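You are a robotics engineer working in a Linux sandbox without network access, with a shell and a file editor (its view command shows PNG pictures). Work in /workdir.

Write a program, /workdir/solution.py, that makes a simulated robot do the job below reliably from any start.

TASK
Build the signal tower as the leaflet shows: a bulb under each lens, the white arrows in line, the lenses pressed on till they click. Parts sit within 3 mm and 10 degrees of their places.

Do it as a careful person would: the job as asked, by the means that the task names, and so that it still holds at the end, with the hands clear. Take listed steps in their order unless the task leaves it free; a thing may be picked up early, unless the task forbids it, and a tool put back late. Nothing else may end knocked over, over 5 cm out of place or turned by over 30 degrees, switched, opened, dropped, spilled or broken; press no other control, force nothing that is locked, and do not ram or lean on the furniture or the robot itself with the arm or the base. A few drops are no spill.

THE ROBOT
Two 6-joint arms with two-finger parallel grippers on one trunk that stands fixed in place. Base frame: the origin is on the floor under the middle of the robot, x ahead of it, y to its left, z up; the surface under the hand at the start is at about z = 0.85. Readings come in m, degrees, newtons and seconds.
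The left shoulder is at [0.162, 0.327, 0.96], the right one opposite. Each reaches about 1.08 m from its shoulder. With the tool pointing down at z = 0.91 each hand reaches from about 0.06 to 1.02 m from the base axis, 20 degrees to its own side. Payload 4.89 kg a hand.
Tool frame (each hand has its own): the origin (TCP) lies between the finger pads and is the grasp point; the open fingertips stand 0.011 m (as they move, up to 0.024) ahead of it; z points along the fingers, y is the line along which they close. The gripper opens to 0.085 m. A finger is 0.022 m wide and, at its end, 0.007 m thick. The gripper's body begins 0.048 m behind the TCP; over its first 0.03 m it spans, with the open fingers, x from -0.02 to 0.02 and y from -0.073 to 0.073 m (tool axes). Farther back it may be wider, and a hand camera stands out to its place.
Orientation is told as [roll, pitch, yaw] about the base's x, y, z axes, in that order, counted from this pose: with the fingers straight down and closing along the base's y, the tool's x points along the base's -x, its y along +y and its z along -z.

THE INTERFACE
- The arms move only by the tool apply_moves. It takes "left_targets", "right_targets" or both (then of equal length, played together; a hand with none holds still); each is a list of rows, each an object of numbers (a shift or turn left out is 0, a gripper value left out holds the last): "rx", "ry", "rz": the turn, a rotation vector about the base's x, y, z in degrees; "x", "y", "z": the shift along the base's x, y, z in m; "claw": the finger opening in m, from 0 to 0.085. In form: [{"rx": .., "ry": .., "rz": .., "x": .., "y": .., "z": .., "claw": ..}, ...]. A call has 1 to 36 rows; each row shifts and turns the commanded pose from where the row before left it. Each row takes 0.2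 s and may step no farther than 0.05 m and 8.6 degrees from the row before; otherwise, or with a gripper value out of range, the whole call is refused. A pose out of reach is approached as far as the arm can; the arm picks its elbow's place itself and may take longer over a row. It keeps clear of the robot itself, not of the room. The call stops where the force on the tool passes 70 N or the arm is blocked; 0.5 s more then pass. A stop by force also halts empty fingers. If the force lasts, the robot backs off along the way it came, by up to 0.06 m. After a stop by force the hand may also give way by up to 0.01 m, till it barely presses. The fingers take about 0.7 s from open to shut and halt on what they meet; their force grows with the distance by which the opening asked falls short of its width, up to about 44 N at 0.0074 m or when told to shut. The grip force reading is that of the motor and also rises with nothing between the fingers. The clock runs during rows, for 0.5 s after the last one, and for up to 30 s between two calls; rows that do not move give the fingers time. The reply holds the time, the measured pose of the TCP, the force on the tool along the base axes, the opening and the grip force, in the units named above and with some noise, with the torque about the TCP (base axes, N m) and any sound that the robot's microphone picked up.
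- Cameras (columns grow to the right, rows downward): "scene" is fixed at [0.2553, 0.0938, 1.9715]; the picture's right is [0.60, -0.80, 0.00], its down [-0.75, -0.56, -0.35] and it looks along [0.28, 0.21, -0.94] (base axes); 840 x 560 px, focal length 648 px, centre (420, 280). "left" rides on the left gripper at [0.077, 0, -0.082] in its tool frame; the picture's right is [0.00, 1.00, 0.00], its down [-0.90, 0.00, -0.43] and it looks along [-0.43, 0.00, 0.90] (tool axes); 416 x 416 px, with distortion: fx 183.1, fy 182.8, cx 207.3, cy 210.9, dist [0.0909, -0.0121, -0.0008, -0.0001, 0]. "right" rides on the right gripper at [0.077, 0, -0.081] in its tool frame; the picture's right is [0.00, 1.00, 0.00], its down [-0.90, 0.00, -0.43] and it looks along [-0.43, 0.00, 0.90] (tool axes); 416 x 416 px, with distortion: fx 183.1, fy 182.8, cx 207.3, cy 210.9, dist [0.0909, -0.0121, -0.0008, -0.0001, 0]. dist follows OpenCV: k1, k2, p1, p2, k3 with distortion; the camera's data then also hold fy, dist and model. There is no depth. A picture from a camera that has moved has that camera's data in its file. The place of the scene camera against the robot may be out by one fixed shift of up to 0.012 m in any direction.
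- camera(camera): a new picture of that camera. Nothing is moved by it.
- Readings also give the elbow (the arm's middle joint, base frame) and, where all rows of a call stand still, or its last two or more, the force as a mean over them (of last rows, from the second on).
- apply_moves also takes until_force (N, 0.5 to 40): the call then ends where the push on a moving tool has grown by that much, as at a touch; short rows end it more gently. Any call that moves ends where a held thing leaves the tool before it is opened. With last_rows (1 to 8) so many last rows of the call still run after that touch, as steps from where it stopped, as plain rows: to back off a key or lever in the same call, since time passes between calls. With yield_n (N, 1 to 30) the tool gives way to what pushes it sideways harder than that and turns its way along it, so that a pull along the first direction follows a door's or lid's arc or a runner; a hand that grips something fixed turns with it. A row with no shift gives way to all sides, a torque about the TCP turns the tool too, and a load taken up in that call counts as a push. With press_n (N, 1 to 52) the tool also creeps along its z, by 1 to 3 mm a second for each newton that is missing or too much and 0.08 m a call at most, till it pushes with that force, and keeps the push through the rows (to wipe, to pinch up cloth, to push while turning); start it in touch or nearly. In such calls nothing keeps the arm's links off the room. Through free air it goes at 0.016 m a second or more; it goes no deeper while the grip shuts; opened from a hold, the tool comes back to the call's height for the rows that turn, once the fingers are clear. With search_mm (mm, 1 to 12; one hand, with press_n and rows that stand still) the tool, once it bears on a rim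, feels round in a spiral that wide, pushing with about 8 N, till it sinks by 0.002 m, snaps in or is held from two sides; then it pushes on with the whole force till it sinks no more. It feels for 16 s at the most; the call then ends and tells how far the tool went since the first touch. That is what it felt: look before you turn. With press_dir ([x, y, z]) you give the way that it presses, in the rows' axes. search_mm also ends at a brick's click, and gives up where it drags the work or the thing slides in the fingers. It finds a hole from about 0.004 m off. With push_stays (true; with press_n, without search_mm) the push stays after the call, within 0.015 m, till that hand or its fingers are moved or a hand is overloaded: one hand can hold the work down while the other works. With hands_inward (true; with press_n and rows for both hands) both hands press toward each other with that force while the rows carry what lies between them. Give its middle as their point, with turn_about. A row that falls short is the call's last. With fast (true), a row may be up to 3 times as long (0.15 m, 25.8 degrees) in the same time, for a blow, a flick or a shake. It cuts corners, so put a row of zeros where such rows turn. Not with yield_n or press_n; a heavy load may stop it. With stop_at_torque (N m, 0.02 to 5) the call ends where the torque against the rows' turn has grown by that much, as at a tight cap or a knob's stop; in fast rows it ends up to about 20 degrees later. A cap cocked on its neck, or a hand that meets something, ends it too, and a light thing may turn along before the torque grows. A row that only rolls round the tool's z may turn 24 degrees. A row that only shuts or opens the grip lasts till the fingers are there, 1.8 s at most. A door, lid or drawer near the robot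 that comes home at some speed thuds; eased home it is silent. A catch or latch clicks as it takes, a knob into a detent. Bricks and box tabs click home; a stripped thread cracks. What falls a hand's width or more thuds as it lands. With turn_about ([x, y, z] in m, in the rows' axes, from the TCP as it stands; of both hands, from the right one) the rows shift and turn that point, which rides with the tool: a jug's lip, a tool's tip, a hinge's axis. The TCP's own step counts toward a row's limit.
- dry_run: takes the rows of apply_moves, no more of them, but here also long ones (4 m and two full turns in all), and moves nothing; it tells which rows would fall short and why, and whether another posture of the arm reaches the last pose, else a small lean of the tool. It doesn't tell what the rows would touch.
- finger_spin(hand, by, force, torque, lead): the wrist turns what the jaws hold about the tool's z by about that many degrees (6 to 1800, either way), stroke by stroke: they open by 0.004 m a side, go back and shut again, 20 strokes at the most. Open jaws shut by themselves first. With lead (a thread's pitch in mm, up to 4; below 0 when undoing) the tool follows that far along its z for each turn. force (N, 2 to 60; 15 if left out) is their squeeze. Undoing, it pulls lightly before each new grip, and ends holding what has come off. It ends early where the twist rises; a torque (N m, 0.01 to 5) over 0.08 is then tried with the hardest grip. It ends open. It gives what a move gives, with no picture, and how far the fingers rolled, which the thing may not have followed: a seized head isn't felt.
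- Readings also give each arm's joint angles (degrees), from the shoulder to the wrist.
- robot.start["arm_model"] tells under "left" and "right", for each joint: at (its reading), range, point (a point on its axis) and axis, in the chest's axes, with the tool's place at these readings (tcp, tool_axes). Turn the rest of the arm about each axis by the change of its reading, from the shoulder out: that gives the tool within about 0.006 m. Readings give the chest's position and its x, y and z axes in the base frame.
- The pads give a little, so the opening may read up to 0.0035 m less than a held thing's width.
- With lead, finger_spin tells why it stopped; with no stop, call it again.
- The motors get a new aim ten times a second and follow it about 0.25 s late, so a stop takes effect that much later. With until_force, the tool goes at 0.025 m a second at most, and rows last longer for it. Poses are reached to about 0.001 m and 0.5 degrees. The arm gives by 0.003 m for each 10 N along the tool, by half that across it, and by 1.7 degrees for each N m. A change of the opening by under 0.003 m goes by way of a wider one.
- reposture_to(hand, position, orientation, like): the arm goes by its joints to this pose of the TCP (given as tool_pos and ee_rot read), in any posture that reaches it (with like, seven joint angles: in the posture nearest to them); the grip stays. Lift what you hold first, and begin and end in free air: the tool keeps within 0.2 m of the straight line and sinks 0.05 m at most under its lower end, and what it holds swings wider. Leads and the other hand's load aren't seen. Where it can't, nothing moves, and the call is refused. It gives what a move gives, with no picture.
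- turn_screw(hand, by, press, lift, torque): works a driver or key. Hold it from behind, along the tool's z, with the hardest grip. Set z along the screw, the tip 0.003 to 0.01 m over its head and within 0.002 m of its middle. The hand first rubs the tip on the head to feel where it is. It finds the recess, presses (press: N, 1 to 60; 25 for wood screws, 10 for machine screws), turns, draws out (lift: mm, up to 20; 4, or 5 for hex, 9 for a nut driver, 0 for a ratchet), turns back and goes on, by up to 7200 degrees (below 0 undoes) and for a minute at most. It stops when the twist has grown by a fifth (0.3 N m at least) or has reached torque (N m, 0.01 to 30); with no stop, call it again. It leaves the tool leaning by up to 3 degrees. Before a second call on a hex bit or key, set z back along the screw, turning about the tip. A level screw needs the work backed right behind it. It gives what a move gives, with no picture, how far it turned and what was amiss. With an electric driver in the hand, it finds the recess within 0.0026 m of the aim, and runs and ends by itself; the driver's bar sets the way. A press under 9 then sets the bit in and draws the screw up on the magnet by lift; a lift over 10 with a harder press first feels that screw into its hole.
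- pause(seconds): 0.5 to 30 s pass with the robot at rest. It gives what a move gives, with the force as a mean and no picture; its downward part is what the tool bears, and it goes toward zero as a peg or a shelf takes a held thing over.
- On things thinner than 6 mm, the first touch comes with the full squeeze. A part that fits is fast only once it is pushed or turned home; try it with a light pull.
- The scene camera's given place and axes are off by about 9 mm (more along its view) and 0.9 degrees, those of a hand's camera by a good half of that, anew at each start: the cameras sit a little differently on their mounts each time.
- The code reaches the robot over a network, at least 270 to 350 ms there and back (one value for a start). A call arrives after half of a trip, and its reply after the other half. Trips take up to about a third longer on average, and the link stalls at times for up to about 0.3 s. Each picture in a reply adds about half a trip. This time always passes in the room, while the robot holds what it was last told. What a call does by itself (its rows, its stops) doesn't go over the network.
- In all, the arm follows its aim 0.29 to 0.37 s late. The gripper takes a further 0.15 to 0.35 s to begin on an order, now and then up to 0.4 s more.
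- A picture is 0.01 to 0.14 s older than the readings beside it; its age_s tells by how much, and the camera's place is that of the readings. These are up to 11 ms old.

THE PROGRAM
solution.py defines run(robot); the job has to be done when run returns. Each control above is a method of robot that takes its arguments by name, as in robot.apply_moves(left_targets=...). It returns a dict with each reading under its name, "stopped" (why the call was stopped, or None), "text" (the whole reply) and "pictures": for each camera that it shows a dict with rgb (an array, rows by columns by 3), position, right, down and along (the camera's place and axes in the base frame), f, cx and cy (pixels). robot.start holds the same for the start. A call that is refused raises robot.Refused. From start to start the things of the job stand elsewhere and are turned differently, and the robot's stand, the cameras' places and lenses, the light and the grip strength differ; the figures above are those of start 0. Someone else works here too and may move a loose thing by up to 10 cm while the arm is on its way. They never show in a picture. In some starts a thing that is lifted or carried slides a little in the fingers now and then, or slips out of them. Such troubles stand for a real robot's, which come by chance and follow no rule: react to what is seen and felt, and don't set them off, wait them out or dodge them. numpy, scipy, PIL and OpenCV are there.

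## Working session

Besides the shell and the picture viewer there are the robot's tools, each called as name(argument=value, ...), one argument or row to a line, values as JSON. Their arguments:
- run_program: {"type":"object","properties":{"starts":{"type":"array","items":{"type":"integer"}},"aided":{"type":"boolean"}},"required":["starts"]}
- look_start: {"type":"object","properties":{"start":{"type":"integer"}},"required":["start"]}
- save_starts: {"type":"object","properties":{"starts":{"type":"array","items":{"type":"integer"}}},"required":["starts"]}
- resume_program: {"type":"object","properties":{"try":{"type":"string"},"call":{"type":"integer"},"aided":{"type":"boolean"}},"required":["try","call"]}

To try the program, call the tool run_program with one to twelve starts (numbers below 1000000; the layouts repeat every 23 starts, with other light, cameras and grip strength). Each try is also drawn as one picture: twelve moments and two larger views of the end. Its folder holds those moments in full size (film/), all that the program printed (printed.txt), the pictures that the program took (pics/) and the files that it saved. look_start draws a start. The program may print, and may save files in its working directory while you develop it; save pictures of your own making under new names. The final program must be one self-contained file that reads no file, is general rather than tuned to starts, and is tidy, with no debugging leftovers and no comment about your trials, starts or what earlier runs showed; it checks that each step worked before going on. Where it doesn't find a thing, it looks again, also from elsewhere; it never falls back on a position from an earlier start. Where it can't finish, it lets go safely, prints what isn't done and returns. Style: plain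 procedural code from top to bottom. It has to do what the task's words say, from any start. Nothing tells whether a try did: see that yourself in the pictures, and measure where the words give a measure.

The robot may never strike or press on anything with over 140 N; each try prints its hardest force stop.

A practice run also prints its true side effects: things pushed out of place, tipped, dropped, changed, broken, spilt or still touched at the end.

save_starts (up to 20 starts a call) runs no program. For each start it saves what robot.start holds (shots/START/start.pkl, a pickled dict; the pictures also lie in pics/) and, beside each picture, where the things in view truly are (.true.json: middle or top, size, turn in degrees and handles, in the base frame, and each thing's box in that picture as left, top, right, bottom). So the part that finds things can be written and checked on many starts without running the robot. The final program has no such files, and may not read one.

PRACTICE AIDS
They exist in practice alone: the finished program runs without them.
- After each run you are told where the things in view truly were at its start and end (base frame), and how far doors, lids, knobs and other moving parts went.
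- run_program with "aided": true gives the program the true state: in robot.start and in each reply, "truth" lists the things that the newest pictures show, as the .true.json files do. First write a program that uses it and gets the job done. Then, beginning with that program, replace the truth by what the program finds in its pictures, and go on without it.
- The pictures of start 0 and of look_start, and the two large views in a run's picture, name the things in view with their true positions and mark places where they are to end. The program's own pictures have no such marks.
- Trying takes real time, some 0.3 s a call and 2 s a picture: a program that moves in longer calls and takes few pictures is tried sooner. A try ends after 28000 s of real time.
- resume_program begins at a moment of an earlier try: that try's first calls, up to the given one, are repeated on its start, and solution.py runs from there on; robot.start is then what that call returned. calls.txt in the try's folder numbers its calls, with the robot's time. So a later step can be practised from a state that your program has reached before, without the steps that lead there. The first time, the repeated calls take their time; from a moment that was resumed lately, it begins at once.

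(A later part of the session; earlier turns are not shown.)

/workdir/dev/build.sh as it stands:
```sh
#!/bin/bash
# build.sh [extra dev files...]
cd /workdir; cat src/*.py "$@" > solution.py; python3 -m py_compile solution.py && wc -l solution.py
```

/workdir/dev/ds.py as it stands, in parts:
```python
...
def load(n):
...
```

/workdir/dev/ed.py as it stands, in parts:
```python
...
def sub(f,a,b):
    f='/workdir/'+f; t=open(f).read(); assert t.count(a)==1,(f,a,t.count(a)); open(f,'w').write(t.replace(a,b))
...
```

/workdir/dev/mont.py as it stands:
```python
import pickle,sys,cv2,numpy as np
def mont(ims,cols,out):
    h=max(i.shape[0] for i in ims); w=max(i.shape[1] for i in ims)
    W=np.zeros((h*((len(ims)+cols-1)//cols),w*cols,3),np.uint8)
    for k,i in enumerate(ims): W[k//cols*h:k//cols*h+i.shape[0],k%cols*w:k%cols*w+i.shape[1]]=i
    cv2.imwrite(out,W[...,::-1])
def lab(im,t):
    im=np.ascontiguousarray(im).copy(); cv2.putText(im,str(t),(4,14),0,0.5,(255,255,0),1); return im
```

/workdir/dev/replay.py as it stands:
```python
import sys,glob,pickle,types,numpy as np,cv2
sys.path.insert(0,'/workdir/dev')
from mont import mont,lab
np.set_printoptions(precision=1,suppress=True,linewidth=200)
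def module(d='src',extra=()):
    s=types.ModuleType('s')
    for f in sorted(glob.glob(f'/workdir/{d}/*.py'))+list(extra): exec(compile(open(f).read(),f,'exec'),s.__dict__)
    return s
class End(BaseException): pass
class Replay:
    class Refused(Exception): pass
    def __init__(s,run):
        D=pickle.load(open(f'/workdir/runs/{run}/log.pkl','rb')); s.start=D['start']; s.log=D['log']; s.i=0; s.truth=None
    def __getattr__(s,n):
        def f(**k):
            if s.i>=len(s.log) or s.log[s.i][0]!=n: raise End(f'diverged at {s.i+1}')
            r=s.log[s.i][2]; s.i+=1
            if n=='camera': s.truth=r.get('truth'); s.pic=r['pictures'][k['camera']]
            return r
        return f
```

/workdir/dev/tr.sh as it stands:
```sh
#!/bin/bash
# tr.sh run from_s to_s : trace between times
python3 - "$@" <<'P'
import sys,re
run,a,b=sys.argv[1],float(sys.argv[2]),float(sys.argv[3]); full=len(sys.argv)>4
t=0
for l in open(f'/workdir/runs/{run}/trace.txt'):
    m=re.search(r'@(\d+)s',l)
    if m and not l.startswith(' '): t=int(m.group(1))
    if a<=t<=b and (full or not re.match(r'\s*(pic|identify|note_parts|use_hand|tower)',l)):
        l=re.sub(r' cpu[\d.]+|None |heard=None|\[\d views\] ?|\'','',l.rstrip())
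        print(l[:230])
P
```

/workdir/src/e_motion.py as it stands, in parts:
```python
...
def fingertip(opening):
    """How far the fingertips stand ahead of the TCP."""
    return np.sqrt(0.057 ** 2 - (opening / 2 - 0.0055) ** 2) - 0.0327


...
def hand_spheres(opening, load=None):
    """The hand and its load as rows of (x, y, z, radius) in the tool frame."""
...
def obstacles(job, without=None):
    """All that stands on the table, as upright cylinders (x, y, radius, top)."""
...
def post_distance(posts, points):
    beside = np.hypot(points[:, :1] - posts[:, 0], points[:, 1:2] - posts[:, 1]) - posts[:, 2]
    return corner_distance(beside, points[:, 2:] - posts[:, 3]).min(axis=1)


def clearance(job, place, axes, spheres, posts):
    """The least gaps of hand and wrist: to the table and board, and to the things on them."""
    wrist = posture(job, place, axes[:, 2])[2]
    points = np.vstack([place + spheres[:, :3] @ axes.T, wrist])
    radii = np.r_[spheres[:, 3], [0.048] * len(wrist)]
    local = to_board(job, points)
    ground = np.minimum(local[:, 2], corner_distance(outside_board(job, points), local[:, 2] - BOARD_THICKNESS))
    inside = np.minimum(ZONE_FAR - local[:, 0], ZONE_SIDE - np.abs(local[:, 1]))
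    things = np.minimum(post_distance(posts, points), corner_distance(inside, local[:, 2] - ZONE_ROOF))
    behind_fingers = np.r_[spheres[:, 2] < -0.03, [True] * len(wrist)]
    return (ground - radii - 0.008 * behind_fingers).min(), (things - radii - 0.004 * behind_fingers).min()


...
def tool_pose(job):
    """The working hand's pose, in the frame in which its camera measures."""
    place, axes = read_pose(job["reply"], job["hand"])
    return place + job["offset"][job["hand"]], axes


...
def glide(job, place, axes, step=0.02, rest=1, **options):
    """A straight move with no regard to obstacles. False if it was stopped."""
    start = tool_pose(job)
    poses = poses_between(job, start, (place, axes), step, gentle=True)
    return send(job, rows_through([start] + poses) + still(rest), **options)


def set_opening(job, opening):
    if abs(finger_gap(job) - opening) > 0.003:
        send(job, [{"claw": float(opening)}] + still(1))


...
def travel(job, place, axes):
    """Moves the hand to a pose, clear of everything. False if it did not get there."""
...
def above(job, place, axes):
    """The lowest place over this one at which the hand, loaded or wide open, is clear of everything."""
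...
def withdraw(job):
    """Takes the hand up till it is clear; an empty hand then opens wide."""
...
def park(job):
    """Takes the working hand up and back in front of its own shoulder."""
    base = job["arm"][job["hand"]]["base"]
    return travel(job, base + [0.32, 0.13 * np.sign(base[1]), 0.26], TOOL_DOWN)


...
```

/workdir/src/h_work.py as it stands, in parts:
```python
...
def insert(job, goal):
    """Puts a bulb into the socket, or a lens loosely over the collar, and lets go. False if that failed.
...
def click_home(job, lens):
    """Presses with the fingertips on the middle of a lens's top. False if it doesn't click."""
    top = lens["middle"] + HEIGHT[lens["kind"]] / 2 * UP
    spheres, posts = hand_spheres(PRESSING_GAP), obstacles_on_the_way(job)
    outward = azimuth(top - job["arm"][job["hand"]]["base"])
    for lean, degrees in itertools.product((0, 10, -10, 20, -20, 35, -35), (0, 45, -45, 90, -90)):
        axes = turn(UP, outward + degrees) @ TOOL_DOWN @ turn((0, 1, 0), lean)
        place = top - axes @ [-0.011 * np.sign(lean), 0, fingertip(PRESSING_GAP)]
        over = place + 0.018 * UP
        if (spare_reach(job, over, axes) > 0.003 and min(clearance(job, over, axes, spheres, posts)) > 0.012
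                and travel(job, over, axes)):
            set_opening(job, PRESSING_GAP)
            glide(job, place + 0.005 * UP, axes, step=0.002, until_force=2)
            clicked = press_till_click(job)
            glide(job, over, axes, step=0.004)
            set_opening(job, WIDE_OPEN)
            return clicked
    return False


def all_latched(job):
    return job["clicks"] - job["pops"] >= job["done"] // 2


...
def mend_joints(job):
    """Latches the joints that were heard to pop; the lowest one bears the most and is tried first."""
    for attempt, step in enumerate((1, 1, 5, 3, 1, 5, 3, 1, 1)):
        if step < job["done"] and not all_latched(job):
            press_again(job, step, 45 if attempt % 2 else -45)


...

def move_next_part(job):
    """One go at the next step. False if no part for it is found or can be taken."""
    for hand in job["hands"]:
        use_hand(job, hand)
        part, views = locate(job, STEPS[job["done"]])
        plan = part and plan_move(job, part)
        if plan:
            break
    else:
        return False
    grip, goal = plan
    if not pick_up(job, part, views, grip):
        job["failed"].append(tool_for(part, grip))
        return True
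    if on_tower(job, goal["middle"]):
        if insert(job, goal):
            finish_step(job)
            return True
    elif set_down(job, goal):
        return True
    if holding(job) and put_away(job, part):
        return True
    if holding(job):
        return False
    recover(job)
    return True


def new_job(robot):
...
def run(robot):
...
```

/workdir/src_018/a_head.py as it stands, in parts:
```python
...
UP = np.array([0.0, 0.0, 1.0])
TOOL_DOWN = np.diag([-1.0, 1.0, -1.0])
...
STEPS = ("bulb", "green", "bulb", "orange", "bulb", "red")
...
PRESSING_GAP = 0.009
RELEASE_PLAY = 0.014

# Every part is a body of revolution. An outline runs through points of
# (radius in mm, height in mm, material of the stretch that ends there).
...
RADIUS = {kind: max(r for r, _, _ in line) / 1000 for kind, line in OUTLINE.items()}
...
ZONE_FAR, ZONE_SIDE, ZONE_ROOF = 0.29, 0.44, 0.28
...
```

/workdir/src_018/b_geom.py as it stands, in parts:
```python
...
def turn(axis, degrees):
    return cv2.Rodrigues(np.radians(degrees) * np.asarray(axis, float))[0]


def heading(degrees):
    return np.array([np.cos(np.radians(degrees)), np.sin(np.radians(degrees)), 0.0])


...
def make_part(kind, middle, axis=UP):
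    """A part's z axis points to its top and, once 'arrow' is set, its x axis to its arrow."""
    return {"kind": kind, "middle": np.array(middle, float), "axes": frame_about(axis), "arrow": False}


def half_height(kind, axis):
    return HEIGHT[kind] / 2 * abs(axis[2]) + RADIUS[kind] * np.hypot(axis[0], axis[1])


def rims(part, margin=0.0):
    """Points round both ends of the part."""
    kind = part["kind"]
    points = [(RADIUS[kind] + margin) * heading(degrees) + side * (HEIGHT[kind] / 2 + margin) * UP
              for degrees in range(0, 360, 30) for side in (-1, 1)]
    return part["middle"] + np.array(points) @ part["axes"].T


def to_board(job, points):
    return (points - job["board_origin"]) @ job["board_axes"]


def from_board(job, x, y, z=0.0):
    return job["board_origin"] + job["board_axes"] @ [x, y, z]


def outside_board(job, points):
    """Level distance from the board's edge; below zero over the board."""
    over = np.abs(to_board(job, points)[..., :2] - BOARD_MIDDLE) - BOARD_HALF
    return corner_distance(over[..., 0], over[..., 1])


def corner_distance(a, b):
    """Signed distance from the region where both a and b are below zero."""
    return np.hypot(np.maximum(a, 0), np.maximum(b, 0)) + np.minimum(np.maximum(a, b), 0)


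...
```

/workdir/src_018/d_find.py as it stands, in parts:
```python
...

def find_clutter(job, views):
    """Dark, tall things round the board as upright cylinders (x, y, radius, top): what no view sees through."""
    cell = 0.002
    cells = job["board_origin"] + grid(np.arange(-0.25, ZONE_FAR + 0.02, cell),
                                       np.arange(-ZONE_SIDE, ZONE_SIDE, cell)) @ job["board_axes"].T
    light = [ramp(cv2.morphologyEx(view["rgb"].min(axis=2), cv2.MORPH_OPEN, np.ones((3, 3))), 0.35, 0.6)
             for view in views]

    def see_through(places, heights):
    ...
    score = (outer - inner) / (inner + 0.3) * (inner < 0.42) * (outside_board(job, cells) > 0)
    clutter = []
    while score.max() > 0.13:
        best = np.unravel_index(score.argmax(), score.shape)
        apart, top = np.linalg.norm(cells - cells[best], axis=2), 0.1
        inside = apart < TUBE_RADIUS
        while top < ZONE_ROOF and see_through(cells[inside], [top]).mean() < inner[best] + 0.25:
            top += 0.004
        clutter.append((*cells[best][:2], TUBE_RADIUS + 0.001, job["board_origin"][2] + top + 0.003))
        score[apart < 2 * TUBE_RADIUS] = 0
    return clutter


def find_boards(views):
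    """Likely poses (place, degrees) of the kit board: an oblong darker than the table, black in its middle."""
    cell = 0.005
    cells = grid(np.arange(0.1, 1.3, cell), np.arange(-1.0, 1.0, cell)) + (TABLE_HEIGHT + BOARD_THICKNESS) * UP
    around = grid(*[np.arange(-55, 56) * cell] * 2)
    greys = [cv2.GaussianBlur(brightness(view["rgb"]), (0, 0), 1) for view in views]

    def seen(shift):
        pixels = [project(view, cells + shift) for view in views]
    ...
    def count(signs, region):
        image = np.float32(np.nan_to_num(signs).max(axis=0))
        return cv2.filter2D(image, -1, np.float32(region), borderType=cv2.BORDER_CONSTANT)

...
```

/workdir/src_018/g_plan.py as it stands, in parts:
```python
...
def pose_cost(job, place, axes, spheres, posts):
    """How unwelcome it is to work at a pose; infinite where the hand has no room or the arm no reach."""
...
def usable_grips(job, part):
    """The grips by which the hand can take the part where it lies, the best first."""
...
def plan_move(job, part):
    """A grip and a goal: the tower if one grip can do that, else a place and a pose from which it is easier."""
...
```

View /workdir/runs/018_start105/film.png

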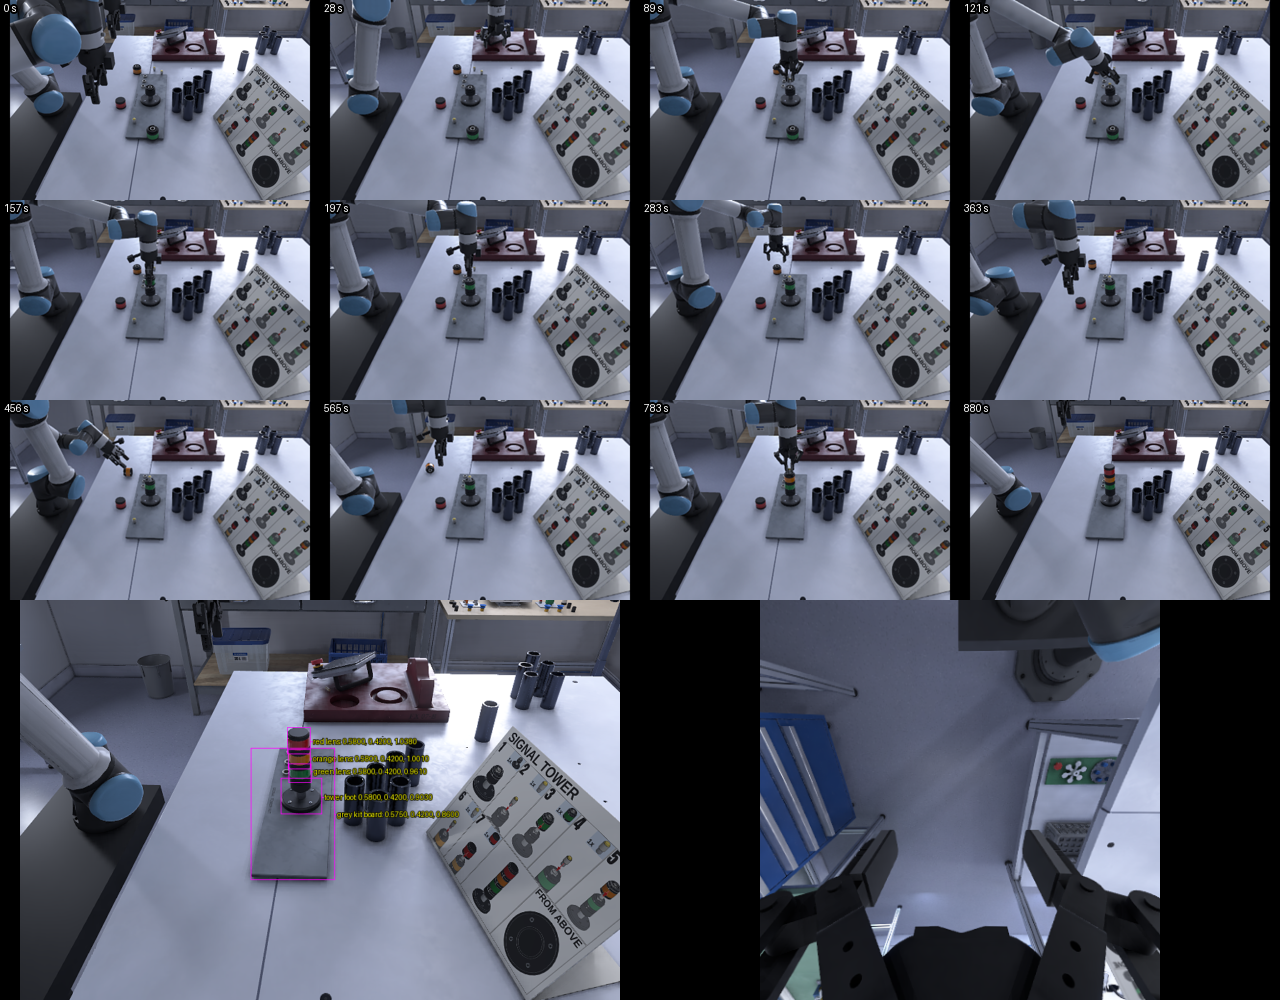

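```bash
cd /workdir/dev; cat > /tmp/e.py <<'E'
import sys; sys.path.insert(0,'/workdir/dev')
from ed import *
W='src/h_work.py'; G='src/g_plan.py'; M='src/e_motion.py'
sub(M,'''    inside = np.minimum(ZONE_FAR - local[:, 0], ZONE_SIDE - np.abs(local[:, 1]))
    things = np.minimum(post_distance(posts, points), corner_distance(inside, local[:, 2] - ZONE_ROOF))
''','''    things = np.minimum(post_distance(posts, points), corner_distance(inside_zone(local), local[:, 2] - ZONE_ROOF))
''')
sub(M,'def clearance(job','''def inside_zone(local):
    """How far points, given in the board's frame, are from the border of the working zone."""
    return np.minimum(ZONE_FAR + 0.3 * local[..., 2] - local[..., 0], ZONE_SIDE - np.abs(local[..., 1]))


def clearance(job''')
open('/workdir/'+G,'a').write('''def fingertips_on(point, bearing, lean):
    """The pose in which the nearly shut fingers touch a point from above."""
    axes = turn(UP, bearing) @ TOOL_DOWN @ turn((0, 1, 0), lean)
    return point - axes @ [-0.011 * np.sign(lean), 0, fingertip(PRESSING_GAP)], axes


def plan_drag(job, part):
    """A pose with the fingertips on a hemmed-in part and a stroke toward more room; None if there is none."""
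    kind, axis = part["kind"], part["axes"][:, 2]
    posts, spheres, ways = obstacles(job, part), hand_spheres(PRESSING_GAP), []
    for degrees in range(0, 360, 15):
        track = part["middle"] + np.outer(np.arange(0, 0.081, 0.01), heading(degrees))
        gaps = post_distance(posts, track)
        if outside_board(job, track[0]) > 0:
            gaps[:3] = np.minimum(gaps, outside_board(job, track))[:3]
        in_reach = 0.95 - np.linalg.norm(track - job["arm"][job["hand"]]["base"], axis=1)
        room = np.min([gaps, inside_zone(to_board(job, track)), in_reach], axis=0)
        if gaps[1:].min() > min(gaps[0] - 0.002, RADIUS[kind]) and room[-1] > room[0]:
            ways.append((room[-1], heading(degrees)))
    top = part["middle"] + half_height(kind, axis) * UP
    for (_, way), lean in itertools.product(sorted(ways, key=lambda way: -way[0]), (0, 12, -12, 25, -25, 45, -45)):
        poses = [fingertips_on(top - DRAG_STROKE / 4 * way, bearing, lean) for bearing in range(0, 360, 15)]
        costs = [sum(pose_cost(job, place + share * DRAG_STROKE * way, axes, spheres, posts) for share in (0, 0.5, 1))
                 for place, axes in poses]
        if min(costs) < np.inf:
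            return (*poses[np.argmin(costs)], DRAG_STROKE * way)
    return None


''')
sub('src/a_head.py','RELEASE_PLAY = 0.014\n','RELEASE_PLAY = 0.014\nDRAG_STROKE = 0.03\n')
sub(W,'''        axes = turn(UP, outward + degrees) @ TOOL_DOWN @ turn((0, 1, 0), lean)
        place = top - axes @ [-0.011 * np.sign(lean), 0, fingertip(PRESSING_GAP)]
''','''        place, axes = fingertips_on(top, outward + degrees, lean)
''')
sub(W,'def move_next_part(job):','''def drag(job, part):
    """Draws a part that no grip fits a short way along with the fingertips. False if they can't get at it."""
    plan = plan_drag(job, part)
    if not plan:
        return False
    place, axes, stroke = plan
    if not travel(job, above(job, place, axes), axes):
        return False
    set_opening(job, PRESSING_GAP)
    if (glide(job, place + 0.005 * UP, axes, step=0.005, until_force=3)
            and not glide(job, place - 0.005 * UP, axes, step=0.0005, until_force=2)):
        place, axes = tool_pose(job)
        glide(job, place + stroke, axes, step=0.0015, press_n=2, press_dir=[0.0, 0.0, -1.0])
    withdraw(job)
    part["middle"] = part["middle"] + 0.7 * stroke
    return True


def move_next_part(job):''')
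sub(W,'''        if plan:
            break
    else:''','''        if plan:
            break
        if part and not usable_grips(dict(job, hand=job["hands"][1]), part) and drag(job, part):
            return True
    else:''')
E
python3 /tmp/e.py; tail -c 300 ../src/g_plan.py | cat -A | tail -5; grep -n -B4 "def fingertips_on" ../src/g_plan.py
cat > mc2.py <<'E'
# coverage near the tubes with dragging
from replay import *
import time
s=module(); st=Replay('016_start16').start
feet=[(.53,.37,0),(.53,.42,0),(.63,.37,0),(.58,.42,0),(.742,-.078,-45),(.778,-.184,-45),(.778,.028,-45),(.813,-.148,-45),(.742,-.007,-45)]
rng=np.random.default_rng(int(sys.argv[1])); out=[]
while len(out)<int(sys.argv[2]):
    job=s.new_job(types.SimpleNamespace(start=st)); f=feet[rng.integers(len(feet))]
    job.update(board_origin=np.array([*f[:2],.85]),board_axes=s.turn(s.UP,f[2]),done=int(rng.choice([1,3,5,5,2])))
    job['hands']=sorted(s.HANDS,key=lambda h:np.linalg.norm(job['arm'][h]['base']-job['board_origin']))
    job['clutter']=[(*s.from_board(job,*q)[:2],0.025,0.975) for q in [(0.13,-0.053),(0.182,-0.106),(0.18,0),(0.232,-0.051),(0.229,0.054),(0.283,0.108)]]
    k=s.STEPS[job['done']]; u,v=rng.uniform(.05,.28),rng.uniform(-.2,.2); mode=rng.choice(['up','lie','lie','lie'])
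    if u>0.25 and -0.08<v<0.08: continue
    az=rng.uniform(-180,180); ax={'up':s.UP,'down':-s.UP,'lie':s.heading(az+f[2])}[mode]; p=s.from_board(job,u,v); ob=s.outside_board(job,p)
    part=s.make_part(k,p+s.UP*(s.half_height(k,ax)+.012*(ob<0)),ax); part['arrow']=mode=='up' and k!='bulb'; part['axes']=part['axes']@s.turn(s.UP,az)
    R=np.vstack([s.rims(part),part['middle']]); d=s.post_distance(np.array(job['clutter']),R).min()
    if not 0<d<0.015 or s.post_distance(s.obstacles(job),R).min()<0 or (ob>0 and s.outside_board(job,R).min()<0): continue
    job['parts']=[part]; t=time.time(); res='long'
    for n in range(10):
        if any(s.plan_move(dict(job,hand=h),part) for h in job['hands']): res='ok%d'%n; break
        pl=next(filter(None,(s.plan_drag(dict(job,hand=h),part) for h in job['hands'])),None)
        if not pl: res='stuck%d'%n; break
        d=pl[2]; 
        if mode=='lie': d=(d+ax*(d@ax))/2
        part['middle']=part['middle']+d
    out.append(res)
    if res!='ok0': print(res,f,k,job['done'],mode,'uv %.3f %.3f az%.0f'%(u,v,az),'->',np.round(s.to_board(job,part['middle'])[:2]*1000),'%.0fs'%(time.time()-t),flush=True)
print({r:out.count(r) for r in set(out)})
E
export OMP_NUM_THREADS=1; (timeout 550 python3 mc2.py 1 40 > mc1.txt &); timeout 550 python3 mc2.py 2 40 > mc2.txt; sleep 5; cat mc1.txt mc2.txt
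```

```text
        if min(costs) < np.inf:$
            return (*poses[np.argmin(costs)], DRAG_STROKE * way)$
    return None$
$
$
125-        plan = best_move(job, part, [grip for grip in grips if grip["axes"][2, 2] < -0.91], tower_goals(job))
126-    return plan or resting_move(job, part, grips)
127-
128-
129:def fingertips_on(point, bearing, lean):
ok1 (0.778, 0.028, -45) bulb 2 lie uv 0.106 -0.097 az-87 -> [  96. -118.] 8s
stuck0 (0.742, -0.007, -45) bulb 2 lie uv 0.194 0.077 az-69 -> [194.  77.] 7s
ok3 (0.742, -0.007, -45) orange 3 lie uv 0.271 -0.094 az167 -> [ 243. -133.] 20s
stuck0 (0.778, -0.184, -45) bulb 2 lie uv 0.256 -0.091 az-39 -> [256. -91.] 7s
ok1 (0.53, 0.42, 0) orange 3 lie uv 0.242 -0.112 az36 -> [ 235. -133.] 7s
stuck0 (0.742, -0.078, -45) bulb 2 up uv 0.159 -0.081 az-46 -> [159. -81.] 10s
stuck0 (0.813, -0.148, -45) bulb 2 lie uv 0.119 -0.013 az66 -> [119. -13.] 7s
ok2 (0.742, -0.078, -45) bulb 2 lie uv 0.188 -0.161 az-77 -> [ 158. -162.] 18s
stuck0 (0.778, 0.028, -45) bulb 2 lie uv 0.201 -0.054 az99 -> [201. -54.] 7s
stuck0 (0.742, -0.007, -45) orange 3 up uv 0.277 0.162 az12 -> [277. 162.] 8s
ok1 (0.778, -0.184, -45) red 5 lie uv 0.134 -0.111 az24 -> [ 121. -129.] 9s
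stuck0 (0.778, -0.184, -45) bulb 2 up uv 0.188 -0.042 az-174 -> [188. -42.] 8s
ok1 (0.742, -0.007, -45) green 1 lie uv 0.123 -0.117 az-4 -> [ 102. -127.] 9s
stuck0 (0.778, -0.184, -45) red 5 lie uv 0.104 -0.007 az91 -> [104.  -7.] 7s
stuck0 (0.58, 0.42, 0) red 5 lie uv 0.241 -0.001 az69 -> [241.  -1.] 6s
stuck0 (0.53, 0.37, 0) red 5 up uv 0.274 -0.093 az-28 -> [274. -93.] 11s
stuck0 (0.63, 0.37, 0) bulb 2 lie uv 0.170 -0.070 az180 -> [170. -70.] 7s
stuck0 (0.742, -0.078, -45) green 1 lie uv 0.223 0.131 az89 -> [223. 131.] 7s
stuck0 (0.53, 0.37, 0) green 1 up uv 0.242 0.005 az-159 -> [242.   5.] 9s
stuck0 (0.742, -0.078, -45) bulb 2 lie uv 0.093 -0.021 az128 -> [ 93. -21.] 10s
stuck0 (0.813, -0.148, -45) green 1 lie uv 0.120 -0.002 az103 -> [120.  -2.] 6s
stuck0 (0.63, 0.37, 0) bulb 2 lie uv 0.176 -0.059 az155 -> [176. -59.] 7s
stuck0 (0.742, -0.078, -45) red 5 lie uv 0.277 0.165 az-102 -> [277. 165.] 6s
stuck0 (0.53, 0.42, 0) bulb 2 lie uv 0.234 -0.114 az-46 -> [ 234. -114.] 8s
stuck0 (0.53, 0.42, 0) green 1 lie uv 0.108 -0.011 az19 -> [108. -11.] 7s
stuck0 (0.742, -0.078, -45) red 5 lie uv 0.270 0.161 az-2 -> [270. 161.] 6s
stuck0 (0.778, 0.028, -45) red 5 lie uv 0.246 0.155 az88 -> [246. 155.] 7s
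stuck0 (0.778, 0.028, -45) bulb 2 lie uv 0.264 -0.085 az120 -> [264. -85.] 7s
stuck0 (0.813, -0.148, -45) red 5 up uv 0.261 0.163 az28 -> [261. 163.] 7s
ok1 (0.742, -0.078, -45) red 5 lie uv 0.229 -0.128 az80 -> [ 222. -157.] 9s
stuck0 (0.58, 0.42, 0) bulb 2 up uv 0.197 -0.048 az4 -> [197. -48.] 8s
{'stuck0': 16, 'ok0': 23, 'ok1': 1}
```

```bash
cd /workdir/dev; cat > t18.py <<'E'
from replay import *
s=module(); st=Replay('016_start16').start
def case(f,done,mode,u,v,az):
    job=s.new_job(types.SimpleNamespace(start=st))
    job.update(board_origin=np.array([*f[:2],.85]),board_axes=s.turn(s.UP,f[2]),done=done)
    job['hands']=sorted(s.HANDS,key=lambda h:np.linalg.norm(job['arm'][h]['base']-job['board_origin'])); job['hand']=job['hands'][0]
    job['clutter']=[(*s.from_board(job,*q)[:2],0.025,0.975) for q in [(0.13,-0.053),(0.182,-0.106),(0.18,0),(0.232,-0.051),(0.229,0.054),(0.283,0.108)]]
    k=s.STEPS[done]; ax={'up':s.UP,'down':-s.UP,'lie':s.heading(az+f[2])}[mode]; p=s.from_board(job,u,v); ob=s.outside_board(job,p)
    part=s.make_part(k,p+s.UP*(s.half_height(k,ax)+.012*(ob<0)),ax); job['parts']=[part]
    return job,part
if __name__=='__main__':
  for c in [((.53,.42,0),1,'lie',.108,-.011,19),((.742,-.078,-45),1,'lie',.223,.131,89),((.53,.37,0),5,'up',.274,-.093,0),((.813,-.148,-45),1,'lie',.12,-.002,103),((.778,.028,-45),5,'lie',.246,.155,88)]:
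    job,part=case(*c); posts=s.obstacles(job,part); sp=s.hand_spheres(s.PRESSING_GAP); top=part['middle']+.025*s.UP
    print(c,[round(np.linalg.norm(part['middle']-job['arm'][h]['base']),2) for h in job['hands']])
    for lean in (0,25,-25,45,-45):
        print('  ',lean,''.join('#' if s.pose_cost(job,*s.fingertips_on(top,b,lean),sp,posts)<np.inf else '.' for b in range(0,360,15)))
    print('  ',[ (d,round(1000*s.post_distance(posts,part['middle']+np.outer(np.arange(0,.081,.01),s.heading(d+c[0][2]))).min())) for d in range(0,360,15)])
E
python3 t18.py
```

```text
((0.53, 0.42, 0), 1, 'lie', 0.108, -0.011, 19) [np.float64(0.58), np.float64(1.01)]
   0 ........................
   25 ........................
   -25 ........................
   45 .......##.#.............
   -45 ...................##.#.
   [(0, -14), (15, -17), (30, 2), (45, 18), (60, 22), (75, 22), (90, 22), (105, 22), (120, 22), (135, 19), (150, 2), (165, 2), (180, 2), (195, 2), (210, 14), (225, 20), (240, 15), (255, 7), (270, -3), (285, -14), (300, -22), (315, -10), (330, 0), (345, 4)]
((0.742, -0.078, -45), 1, 'lie', 0.223, 0.131, 89) [np.float64(0.98), np.float64(1.09)]
   0 ........................
   25 ........................
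   -25 ........................
   45 ........................
   -45 ........................
   [(0, -2), (15, 13), (30, 25), (45, 34), (60, 38), (75, 39), (90, 39), (105, 39), (120, 39), (135, 39), (150, 39), (165, 39), (180, 39), (195, 39), (210, 39), (225, 34), (240, 19), (255, 1), (270, -18), (285, -10), (300, 8), (315, 1), (330, -14), (345, -17)]
((0.53, 0.37, 0), 5, 'up', 0.274, -0.093, 0) [np.float64(0.76), np.float64(1.02)]
   0 ........................
   25 ........................
   -25 ........................
   45 ........................
   -45 ........................
   [(0, 34), (15, 34), (30, 34), (45, 34), (60, 33), (75, 26), (90, 17), (105, 5), (120, -9), (135, -24), (150, -9), (165, 5), (180, -7), (195, -8), (210, 10), (225, 31), (240, 34), (255, 34), (270, 34), (285, 34), (300, 34), (315, 34), (330, 34), (345, 34)]
((0.813, -0.148, -45), 1, 'lie', 0.12, -0.002, 103) [np.float64(0.86), np.float64(1.07)]
   0 ........................
   25 ........................
   -25 ........................
   45 .......#................
   -45 ...................#....
   [(0, -23), (15, -11), (30, 3), (45, 16), (60, 26), (75, 27), (90, 27), (105, 27), (120, 27), (135, 27), (150, 13), (165, 2), (180, 2), (195, 2), (210, 16), (225, 18), (240, 9), (255, -2), (270, -15), (285, -21), (300, -8), (315, 4), (330, 7), (345, -7)]
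((0.778, 0.028, -45), 5, 'lie', 0.246, 0.155, 88) [np.float64(1.1), np.float64(1.08)]
   0 ........................
   25 ........................
   -25 ........................
   45 ........................
   -45 ........................
   [(0, 22), (15, 30), (30, 34), (45, 35), (60, 35), (75, 35), (90, 35), (105, 35), (120, 35), (135, 35), (150, 35), (165, 35), (180, 35), (195, 35), (210, 35), (225, 34), (240, 14), (255, -1), (270, 2), (285, -1), (300, -16), (315, -18), (330, -2), (345, 11)]
```

```bash
cd /workdir/dev; cat > /tmp/e.py <<'E'
import sys; sys.path.insert(0,'/workdir/dev')
from ed import *
W='src/h_work.py'; G='src/g_plan.py'; M='src/e_motion.py'
sub(G,'''        poses = [fingertips_on(top - DRAG_STROKE / 4 * way, bearing, lean) for bearing in range(0, 360, 15)]
''','''        poses = [fingertips_on(top - DRAG_STROKE / 4 * way + aside * np.cross(UP, way), bearing, lean)
                 for bearing in range(0, 360, 15) for aside in (0, -0.008, 0.008)]
''')
sub(G,'sorted(ways, key=lambda way: -way[0]), (0','sorted(ways, key=lambda way: -way[0])[:5], (0')
E
python3 /tmp/e.py
cat > x4.py <<'E'
# job snapshot at the first plan_move/finish after a call number:  x4.py src run call
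from replay import *
import copy
s=module(sys.argv[1]); pm=s.move_next_part
def hook(job):
    if job['robot'].i>=int(sys.argv[3]):
        pickle.dump({k:x for k,x in job.items() if k!='robot'},open(f'snap/job_{sys.argv[2]}.pkl','wb')); print('call',job['robot'].i); raise End
    return pm(job)
s.move_next_part=hook
try: s.run(Replay(sys.argv[2]))
except End as e: print(e)
E
export OMP_NUM_THREADS=1; sed -i 's/rng.choice(\[1,3,5,5,2\])/rng.choice([1,3,5,5])/; s/^    job\[.parts.\]=\[part\]; t=time.time(); res=.long./    if min(np.linalg.norm(p-job["arm"][h]["base"]) for h in s.HANDS)>.93: continue\n&/' mc2.py; (timeout 400 python3 mc2.py 1 50 > mc1.txt &); python3 x4.py src_017 017_start60 190; sleep 300; cat mc1.txt; grep -l "resume\|pickle.load" t1[0-6].py; head -5 ../runs/017_start60/calls.txt; sed -n 188,198p ../runs/017_start60/calls.txt
```

```text
The red slipped from the fingers.
call 193

ok3 (0.742, -0.007, -45) orange 3 lie uv 0.271 -0.094 az167 -> [ 243. -133.] 20s
ok1 (0.53, 0.42, 0) orange 3 lie uv 0.242 -0.112 az36 -> [ 229. -134.] 7s
ok1 (0.778, 0.028, -45) red 5 lie uv 0.238 -0.123 az149 -> [ 238. -139.] 11s
ok1 (0.778, -0.184, -45) red 5 lie uv 0.134 -0.111 az24 -> [ 121. -129.] 11s
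ok1 (0.742, -0.007, -45) green 1 lie uv 0.123 -0.117 az-4 -> [ 102. -127.] 8s
ok1 (0.778, -0.184, -45) red 5 lie uv 0.104 -0.007 az91 -> [104.  23.] 7s
stuck0 (0.778, 0.028, -45) orange 3 lie uv 0.143 0.005 az84 -> [143.   5.] 10s
stuck0 (0.813, -0.148, -45) orange 3 lie uv 0.141 0.029 az48 -> [141.  29.] 8s
ok1 (0.778, 0.028, -45) red 5 lie uv 0.126 -0.116 az91 -> [ 113. -131.] 8s
ok1 (0.778, 0.028, -45) red 5 lie uv 0.224 -0.148 az171 -> [ 218. -162.] 11s
{'ok0': 40, 'ok3': 1, 'stuck0': 2, 'ok1': 7}
t13.py
t14.py
t15.py
1 7.3 s apply_moves
2 10.7 s apply_moves
3 10.9 s camera
4 13.9 s apply_moves
5 14.2 s camera
188 479.4 s apply_moves
189 479.7 s camera
190 483.9 s apply_moves
191 484.1 s camera
192 490.6 s apply_moves
193 490.9 s camera
194 497.5 s apply_moves
195 497.8 s camera
196 500.7 s apply_moves
197 501.0 s camera
198 503.7 s apply_moves
```

```bash
cd /workdir; cat dev/t15.py | head -30; cat > dev/res.py <<'E'

# ======== dev resume
def _resumed(robot):
    job=_pk.load(open('/workdir/dev/snap/job_017_start60.pkl','rb')); job['robot']=robot
    for _ in range(30):
        if job["done"] == len(STEPS) or not move_next_part(job):
            break
        mend_joints(job)
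    park(job)
    print(job['done'],all_latched(job))
_run=_resumed
E
dev/build.sh dev/trace.py dev/res.py
```

```text
from replay import *
import itertools
s=module()
job,part=pickle.load(open('snap/plan_015_start16.pkl','rb'))[-2]
print(np.array(job['clutter'])*1000)
sp=s.hand_spheres(.062)
for job['hand'],job['done'] in(('right',0),('right',2),('right',3),('right',5),('left',3)):
  posts=s.obstacles(job,part); res=[]
  for (h,d,a,c),lean,spin in itertools.product(s.LENS_HOLDS,np.arange(-80,80,2.5),range(-180,180,5)):
    ax=s.turn((0,1,0),lean)@np.diag([1.,-1,-1])@s.turn(s.UP,spin); g=dict(middle=np.array([a,0,s.fingertip(.0496)-d])+(.024-h)*ax[:,2],axes=ax)
    p,A=s.tool_for(part,g); r=s.spare_reach(job,p,A)
    if r<0.002: continue
    gr,th=s.clearance(job,p,A,sp,posts)
    if gr>0.001: res.append((round(th*1000,1),round(gr*1000),round(r*1000),round(s.spare_reach(job,p+.06*s.UP,A)*1000),h,a,float(lean),spin,round(s.angle_between(A[:,2],-s.UP)),round(s.azimuth(A[:,2]))))
  print(job['hand'],job['done'],len(res),*sorted(res)[::-1][:3],*sorted(r for r in res if r[5]==0)[::-1][:2],sep='\n  ')
1630 solution.py
```

resume_program(
  try="017_start60",
  call=193,
  aided=true,
)

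```text
start 60: the program ran to its end; ended at 632 s after 50 calls; force stops 0; side effects: none; picture: runs/019_start60/film.png
truly, at the start (base frame, m): bulb middle [0.97, 0.092, 0.865], turned 38.0 degrees; bulb middle [0.717, 0.13, 0.865], turned -161.0 degrees; bulb middle [0.721, -0.107, 0.877], turned -116.0 degrees; green lens middle [0.612, -0.145, 0.886], turned 58.0 degrees; orange lens middle [0.844, 0.116, 0.886], turned -17.0 degrees; red lens middle [0.728, -0.186, 0.871], turned -63.0 degrees; black cylinder middle [0.831, -0.175, 0.909], turned 13.0 degrees; black cylinder middle [0.832, -0.101, 0.909], turned -24.0 degrees; tower foot middle [0.778, 0.028, 0.903], turned -135.0 degrees; grey kit board middle [0.774, 0.032, 0.86], turned -135.0 degrees; black cylinder middle [0.906, -0.171, 0.909], turned 50.0 degrees; black cylinder middle [0.905, -0.099, 0.909], turned -61.0 degrees
truly, at the end (base frame, m): bulb middle [0.778, 0.029, 1.032], turned -63.0 degrees; green lens middle [0.778, 0.028, 0.961], turned -135.0 degrees; orange lens middle [0.778, 0.028, 1.001], turned -135.0 degrees; red lens middle [0.88, -0.218, 0.875], turned -138.0 degrees
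truly, parts that move: emergency stop button slides from 0 (shut) to 5 (open) mm: 0 at the start, 0 to 0 on the way, 0 at the end; loose back film margin turns from -100 (shut) to 100 (open) degrees: -0 at the start, -0 to -0 on the way, -0 at the end; loose front film margin turns from -100 (shut) to 100 (open) degrees: 0.1 at the start, 0.1 to 0.1 on the way, 0.1 at the end
5 True
heard []
```

```bash
cd /workdir; dev/tr.sh 019_start60 0 900 | tail -20; cd dev; cat > t19.py <<'E'
from replay import *
s=module(); job=pickle.load(open('snap/job_017_start60.pkl','rb'))
print(np.round([[*s.to_board(job,np.array([c[0],c[1],c[3]])),c[2]] for c in job['clutter']],3).tolist())
part=s.make_part('red',[.8804,-.2165,.875],s.heading(133)); job['parts']=[part]
for job['hand'] in job['hands']:
    posts=s.obstacles(job,part); sp=s.hand_spheres(s.PRESSING_GAP); top=part['middle']+.025*s.UP
    for lean in (0,12,-12,25,-25,45,-45):
        print('  ',lean,''.join('#' if s.pose_cost(job,*s.fingertips_on(top,b,lean),sp,posts)<np.inf else '.' for b in range(0,360,15)))
    print(s.plan_drag(job,part))
E
python3 t19.py
```

```text
examine red(877.0 -216.0 878.3 t92 a133 s0.69) -> red(880.2 -216.1 875.2 t89 a133 s0.57) ERR[0.2, 1.9, 0.2] t90 a132 @572s
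plan_move red(880.2 -216.1 875.2 t89 a133 s0.57) ->  @572s
  calibrate -> True [778.021, 27.685, 849.625][2.473, 5.119, -2.359, -3.059, -4.624, -0.695][0.231, -0.688, -0.505] @606s
examine red(880.2 -216.1 875.2 t89 a133 s0.57) -> red(880.1 -218.3 874.6 t89 a133 s0.66) ERR[0.1, -0.3, -0.4] t90 a132 @615s
plan_move red(880.1 -218.3 874.6 t89 a133 s0.66) ->  @615s
[[0.23, 0.054, 0.123, 0.025], [0.182, -0.106, 0.123, 0.025], [0.13, -0.054, 0.127, 0.025], [0.28, 0.108, 0.123, 0.025], [0.182, -0.0, 0.123, 0.025], [0.23, -0.052, 0.123, 0.025], [0.07, 0.438, 0.103, 0.025], [0.278, 0.054, 0.107, 0.025], [-0.034, 0.414, 0.151, 0.025], [0.03, 0.41, 0.111, 0.025], [0.282, -0.09, 0.103, 0.025]]
   0 ........................
   12 ........................
   -12 ........................
   25 ........................
   -25 ........................
   45 ........................
   -45 ........................
None
   0 ........................
   12 ........................
   -12 ........................
   25 ........................
   -25 ........................
   45 ........................
   -45 ........................
None
```

```bash
cd /workdir/dev; cat > x5.py <<'E'
# snapshots of the 2nd find_clutter
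from replay import *
import copy
s=module(sys.argv[1]); pm=s.find_clutter
def hook(job,views):
    if len(views)>5:
        pickle.dump(({k:x for k,x in job.items() if k!='robot'},views),open(f'snap/clut_{run}.pkl','wb')); raise End
    return pm(job,views)
s.find_clutter=hook
for run in sys.argv[2:]:
    try: s.run(Replay(run))
    except End as e: pass
E
export OMP_NUM_THREADS=1
(python3 x5.py src_017 $(cd ../runs; ls -d 017_*) &) ; python3 x5.py src_018 $(cd ../runs; ls -d 018_*); sleep 5
cat > t20.py <<'E'
from replay import *
import inspect
s=module(); src=open('../src/d_find.py').read()
src=src[src.index('def find_clutter'):src.index('def find_boards')].replace('+ top + 0.003))','+ top + 0.003,score[best],inner[best]))')
exec(src,s.__dict__)
T=np.array([(0.13,-0.053),(0.182,-0.106),(0.18,0),(0.232,-0.051),(0.229,0.054),(0.283,0.108)])
for f in sorted(glob.glob('snap/clut_*')):
    job,views=pickle.load(open(f,'rb')); C=s.find_clutter(job,views); real=[];ph=[]
    for c in C:
        p=s.to_board(job,np.array([c[0],c[1],c[3]])); d=np.linalg.norm(T-p[:2],axis=1).min()
        (real if d<.01 else ph).append('%.2f/%.0f'%(c[4],d*1000) if d<.01 else '(%.0f,%.0f h%.0f s%.2f i%.2f)'%(*p*1000,*c[4:]))
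    print(f[10:-4],*real,'|',*ph)
E
python3 t20.py
```

```text
017_start16 0.69/2 0.55/3 0.43/1 0.41/1 0.40/8 | (240,56 h119 s0.44 i0.22) (26,400 h119 s0.33 i0.21) (262,410 h107 s0.27 i0.15) (266,-4 h103 s0.24 i0.35) (124,400 h143 s0.18 i0.21) (298,-58 h111 s0.17 i0.26) (74,400 h155 s0.14 i0.22)
017_start22 0.72/1 0.67/3 0.62/3 0.57/3 0.56/1 0.53/1 | (10,438 h115 s0.45 i0.17) (132,408 h103 s0.38 i0.32) (-34,418 h171 s0.27 i0.20) (232,414 h103 s0.22 i0.41) (86,394 h103 s0.21 i0.41) (282,430 h103 s0.21 i0.30) (278,54 h107 s0.18 i0.39)
017_start31 0.67/0 0.64/1 0.62/1 0.60/4 0.58/3 0.46/3 | (102,438 h103 s0.44 i0.18) (308,400 h103 s0.37 i0.29) (266,376 h103 s0.26 i0.41) (-28,412 h167 s0.25 i0.16) (62,410 h135 s0.25 i0.17) (284,-58 h111 s0.22 i0.24) (264,-6 h103 s0.18 i0.42)
017_start32 0.69/2 0.68/3 0.63/4 0.59/2 0.55/3 0.45/3 | (12,438 h103 s0.46 i0.16) (112,396 h103 s0.35 i0.32) (-36,422 h163 s0.29 i0.19) (280,56 h107 s0.21 i0.37) (62,386 h103 s0.20 i0.40) (278,424 h103 s0.17 i0.40)
017_start34 0.68/2 0.65/2 0.62/2 0.60/1 0.54/3 0.47/4 | (62,438 h103 s0.41 i0.18) (156,394 h103 s0.38 i0.35) (302,-10 h103 s0.34 i0.25) (24,408 h119 s0.27 i0.17) (-28,416 h155 s0.26 i0.18)
017_start39 0.74/2 0.63/2 0.47/4 0.40/1 0.33/9 | (242,52 h119 s0.57 i0.20) (140,438 h143 s0.38 i0.20) (250,408 h103 s0.26 i0.28) (-32,404 h167 s0.24 i0.16) (198,398 h103 s0.22 i0.38) (102,408 h159 s0.22 i0.18) (54,400 h203 s0.17 i0.19) (264,-14 h103 s0.15 i0.38) (308,-56 h103 s0.14 i0.31) (298,410 h103 s0.14 i0.24)
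017_start40 0.77/2 0.71/2 0.68/2 0.62/3 0.53/3 0.53/4 | (20,438 h115 s0.45 i0.16) (-30,416 h179 s0.27 i0.20) (92,400 h103 s0.27 i0.26) (140,402 h103 s0.23 i0.26) (268,414 h103 s0.23 i0.35)
017_start42 0.67/3 0.48/1 0.44/4 0.35/8 | (242,54 h115 s0.40 i0.25) (52,402 h111 s0.35 i0.17) (128,-70 h123 s0.34 i0.18) (216,406 h115 s0.20 i0.14) (308,408 h103 s0.19 i0.16) (120,400 h139 s0.18 i0.18) (268,-2 h103 s0.18 i0.41)
017_start43 0.73/2 0.64/2 0.58/3 0.57/1 0.56/3 0.32/4 | (296,-398 h103 s0.42 i0.15) (306,398 h103 s0.41 i0.31) (138,406 h103 s0.32 i0.27) (-34,408 h187 s0.28 i0.23) (22,408 h183 s0.25 i0.18) (276,-36 h103 s0.24 i0.17) (82,402 h103 s0.15 i0.26)
017_start45 0.71/2 0.50/4 0.49/1 0.46/3 0.28/6 | (244,52 h123 s0.38 i0.27) (112,402 h103 s0.33 i0.26) (4,400 h103 s0.30 i0.22) (206,406 h159 s0.20 i0.15) (284,410 h147 s0.19 i0.14) (274,-6 h103 s0.17 i0.40) (-42,386 h199 s0.17 i0.35) (308,-46 h103 s0.16 i0.31) (272,-82 h103 s0.15 i0.31) (-26,438 h151 s0.13 i0.18)
017_start60 0.75/1 0.69/0 0.66/1 0.65/3 0.58/2 0.44/2 | (70,438 h103 s0.41 i0.20) (278,54 h107 s0.30 i0.29) (-34,414 h151 s0.26 i0.20) (30,410 h111 s0.26 i0.18) (282,-90 h103 s0.15 i0.42)
017_start62 0.70/2 0.56/2 0.45/4 0.44/3 0.42/4 0.37/4 | (94,438 h147 s0.43 i0.18) (128,396 h103 s0.36 i0.30) (52,406 h167 s0.30 i0.16) (280,-58 h111 s0.28 i0.21) (176,400 h103 s0.27 i0.31) (298,402 h103 s0.26 i0.30) (-42,424 h159 s0.25 i0.19) (224,402 h103 s0.25 i0.32) (4,402 h155 s0.23 i0.17) (262,-8 h103 s0.16 i0.40)
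018_start100 0.73/2 0.66/2 0.65/4 0.65/3 0.63/4 0.37/5 | (94,438 h103 s0.43 i0.16) (308,396 h103 s0.36 i0.29) (124,398 h103 s0.36 i0.33) (-30,414 h167 s0.26 i0.18) (282,-60 h111 s0.21 i0.20) (66,398 h103 s0.18 i0.23) (270,-8 h103 s0.15 i0.40) (18,400 h187 s0.14 i0.22)
018_start101 0.72/2 0.71/4 0.64/4 0.62/3 0.53/4 0.48/4 | (16,438 h103 s0.45 i0.16) (126,410 h103 s0.36 i0.28) (80,396 h103 s0.28 i0.32) (-22,408 h147 s0.28 i0.22) (276,414 h103 s0.23 i0.39) (280,52 h107 s0.21 i0.35)
018_start102 0.80/1 0.73/4 0.71/2 0.59/1 0.53/2 0.51/1 | (18,438 h107 s0.47 i0.16) (124,404 h103 s0.40 i0.28) (-32,422 h171 s0.27 i0.18) (262,416 h103 s0.20 i0.40) (78,388 h103 s0.20 i0.39)
018_start103 0.71/2 0.69/2 0.69/4 0.62/3 0.60/4 0.58/3 | (36,438 h103 s0.42 i0.17) (278,410 h103 s0.29 i0.26) (-30,418 h151 s0.26 i0.19)
018_start104 0.81/2 0.69/2 0.62/4 0.62/3 0.56/3 0.52/3 | (308,-340 h103 s0.40 i0.35) (22,438 h131 s0.30 i0.17) (238,412 h103 s0.30 i0.33) (-26,416 h191 s0.28 i0.21) (80,400 h103 s0.28 i0.28) (144,402 h103 s0.19 i0.27) (288,422 h103 s0.16 i0.23)
018_start105 0.82/1 0.74/2 0.67/2 0.63/2 0.62/1 0.55/2 | (54,438 h103 s0.47 i0.16) (166,402 h103 s0.40 i0.29) (306,412 h103 s0.31 i0.34) (-28,414 h159 s0.27 i0.20) (20,404 h143 s0.21 i0.25) (120,388 h103 s0.18 i0.37)
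018_start106 0.76/4 0.72/2 0.68/2 0.63/3 0.59/3 0.56/1 | (12,438 h115 s0.42 i0.17) (178,412 h103 s0.31 i0.34) (72,396 h103 s0.30 i0.31) (-32,418 h175 s0.29 i0.20) (260,424 h103 s0.24 i0.27) (118,412 h103 s0.21 i0.29) (280,52 h111 s0.18 i0.36)
018_start107 0.79/2 0.72/2 0.68/2 0.57/1 0.55/3 0.45/3 | (38,438 h103 s0.44 i0.16) (-30,408 h163 s0.27 i0.23) (270,-86 h103 s0.16 i0.30)
018_start108 0.57/4 0.56/2 0.55/2 0.49/4 0.36/6 | (240,52 h123 s0.44 i0.23) (144,404 h103 s0.33 i0.25) (266,412 h103 s0.30 i0.23) (-42,414 h167 s0.27 i0.21) (210,408 h103 s0.25 i0.29) (86,438 h103 s0.24 i0.19) (8,402 h155 s0.22 i0.17) (294,-62 h111 s0.20 i0.23) (56,400 h103 s0.17 i0.21) (262,-12 h103 s0.14 i0.36)
018_start109 0.72/4 0.67/2 0.66/2 0.59/1 0.56/3 0.52/3 | (34,438 h107 s0.48 i0.17) (152,404 h103 s0.30 i0.26) (308,414 h103 s0.29 i0.37) (-26,416 h179 s0.26 i0.17) (104,400 h103 s0.26 i0.27) (308,-10 h103 s0.23 i0.37)
018_start110 0.72/2 0.68/2 0.64/2 0.62/3 0.52/3 0.51/2 | (50,438 h103 s0.45 i0.17) (298,-350 h103 s0.38 i0.12) (134,398 h103 s0.30 i0.41) (-28,418 h155 s0.27 i0.18) (18,402 h127 s0.17 i0.28)
018_start45 0.76/3 0.57/4 0.51/3 0.51/2 0.28/7 | (244,52 h123 s0.44 i0.25) (308,-48 h103 s0.32 i0.22) (118,402 h103 s0.32 i0.24) (-26,396 h111 s0.31 i0.18) (10,432 h103 s0.23 i0.19) (212,406 h159 s0.20 i0.15) (274,-6 h103 s0.19 i0.37) (284,408 h147 s0.18 i0.15) (272,-86 h103 s0.17 i0.34)
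```

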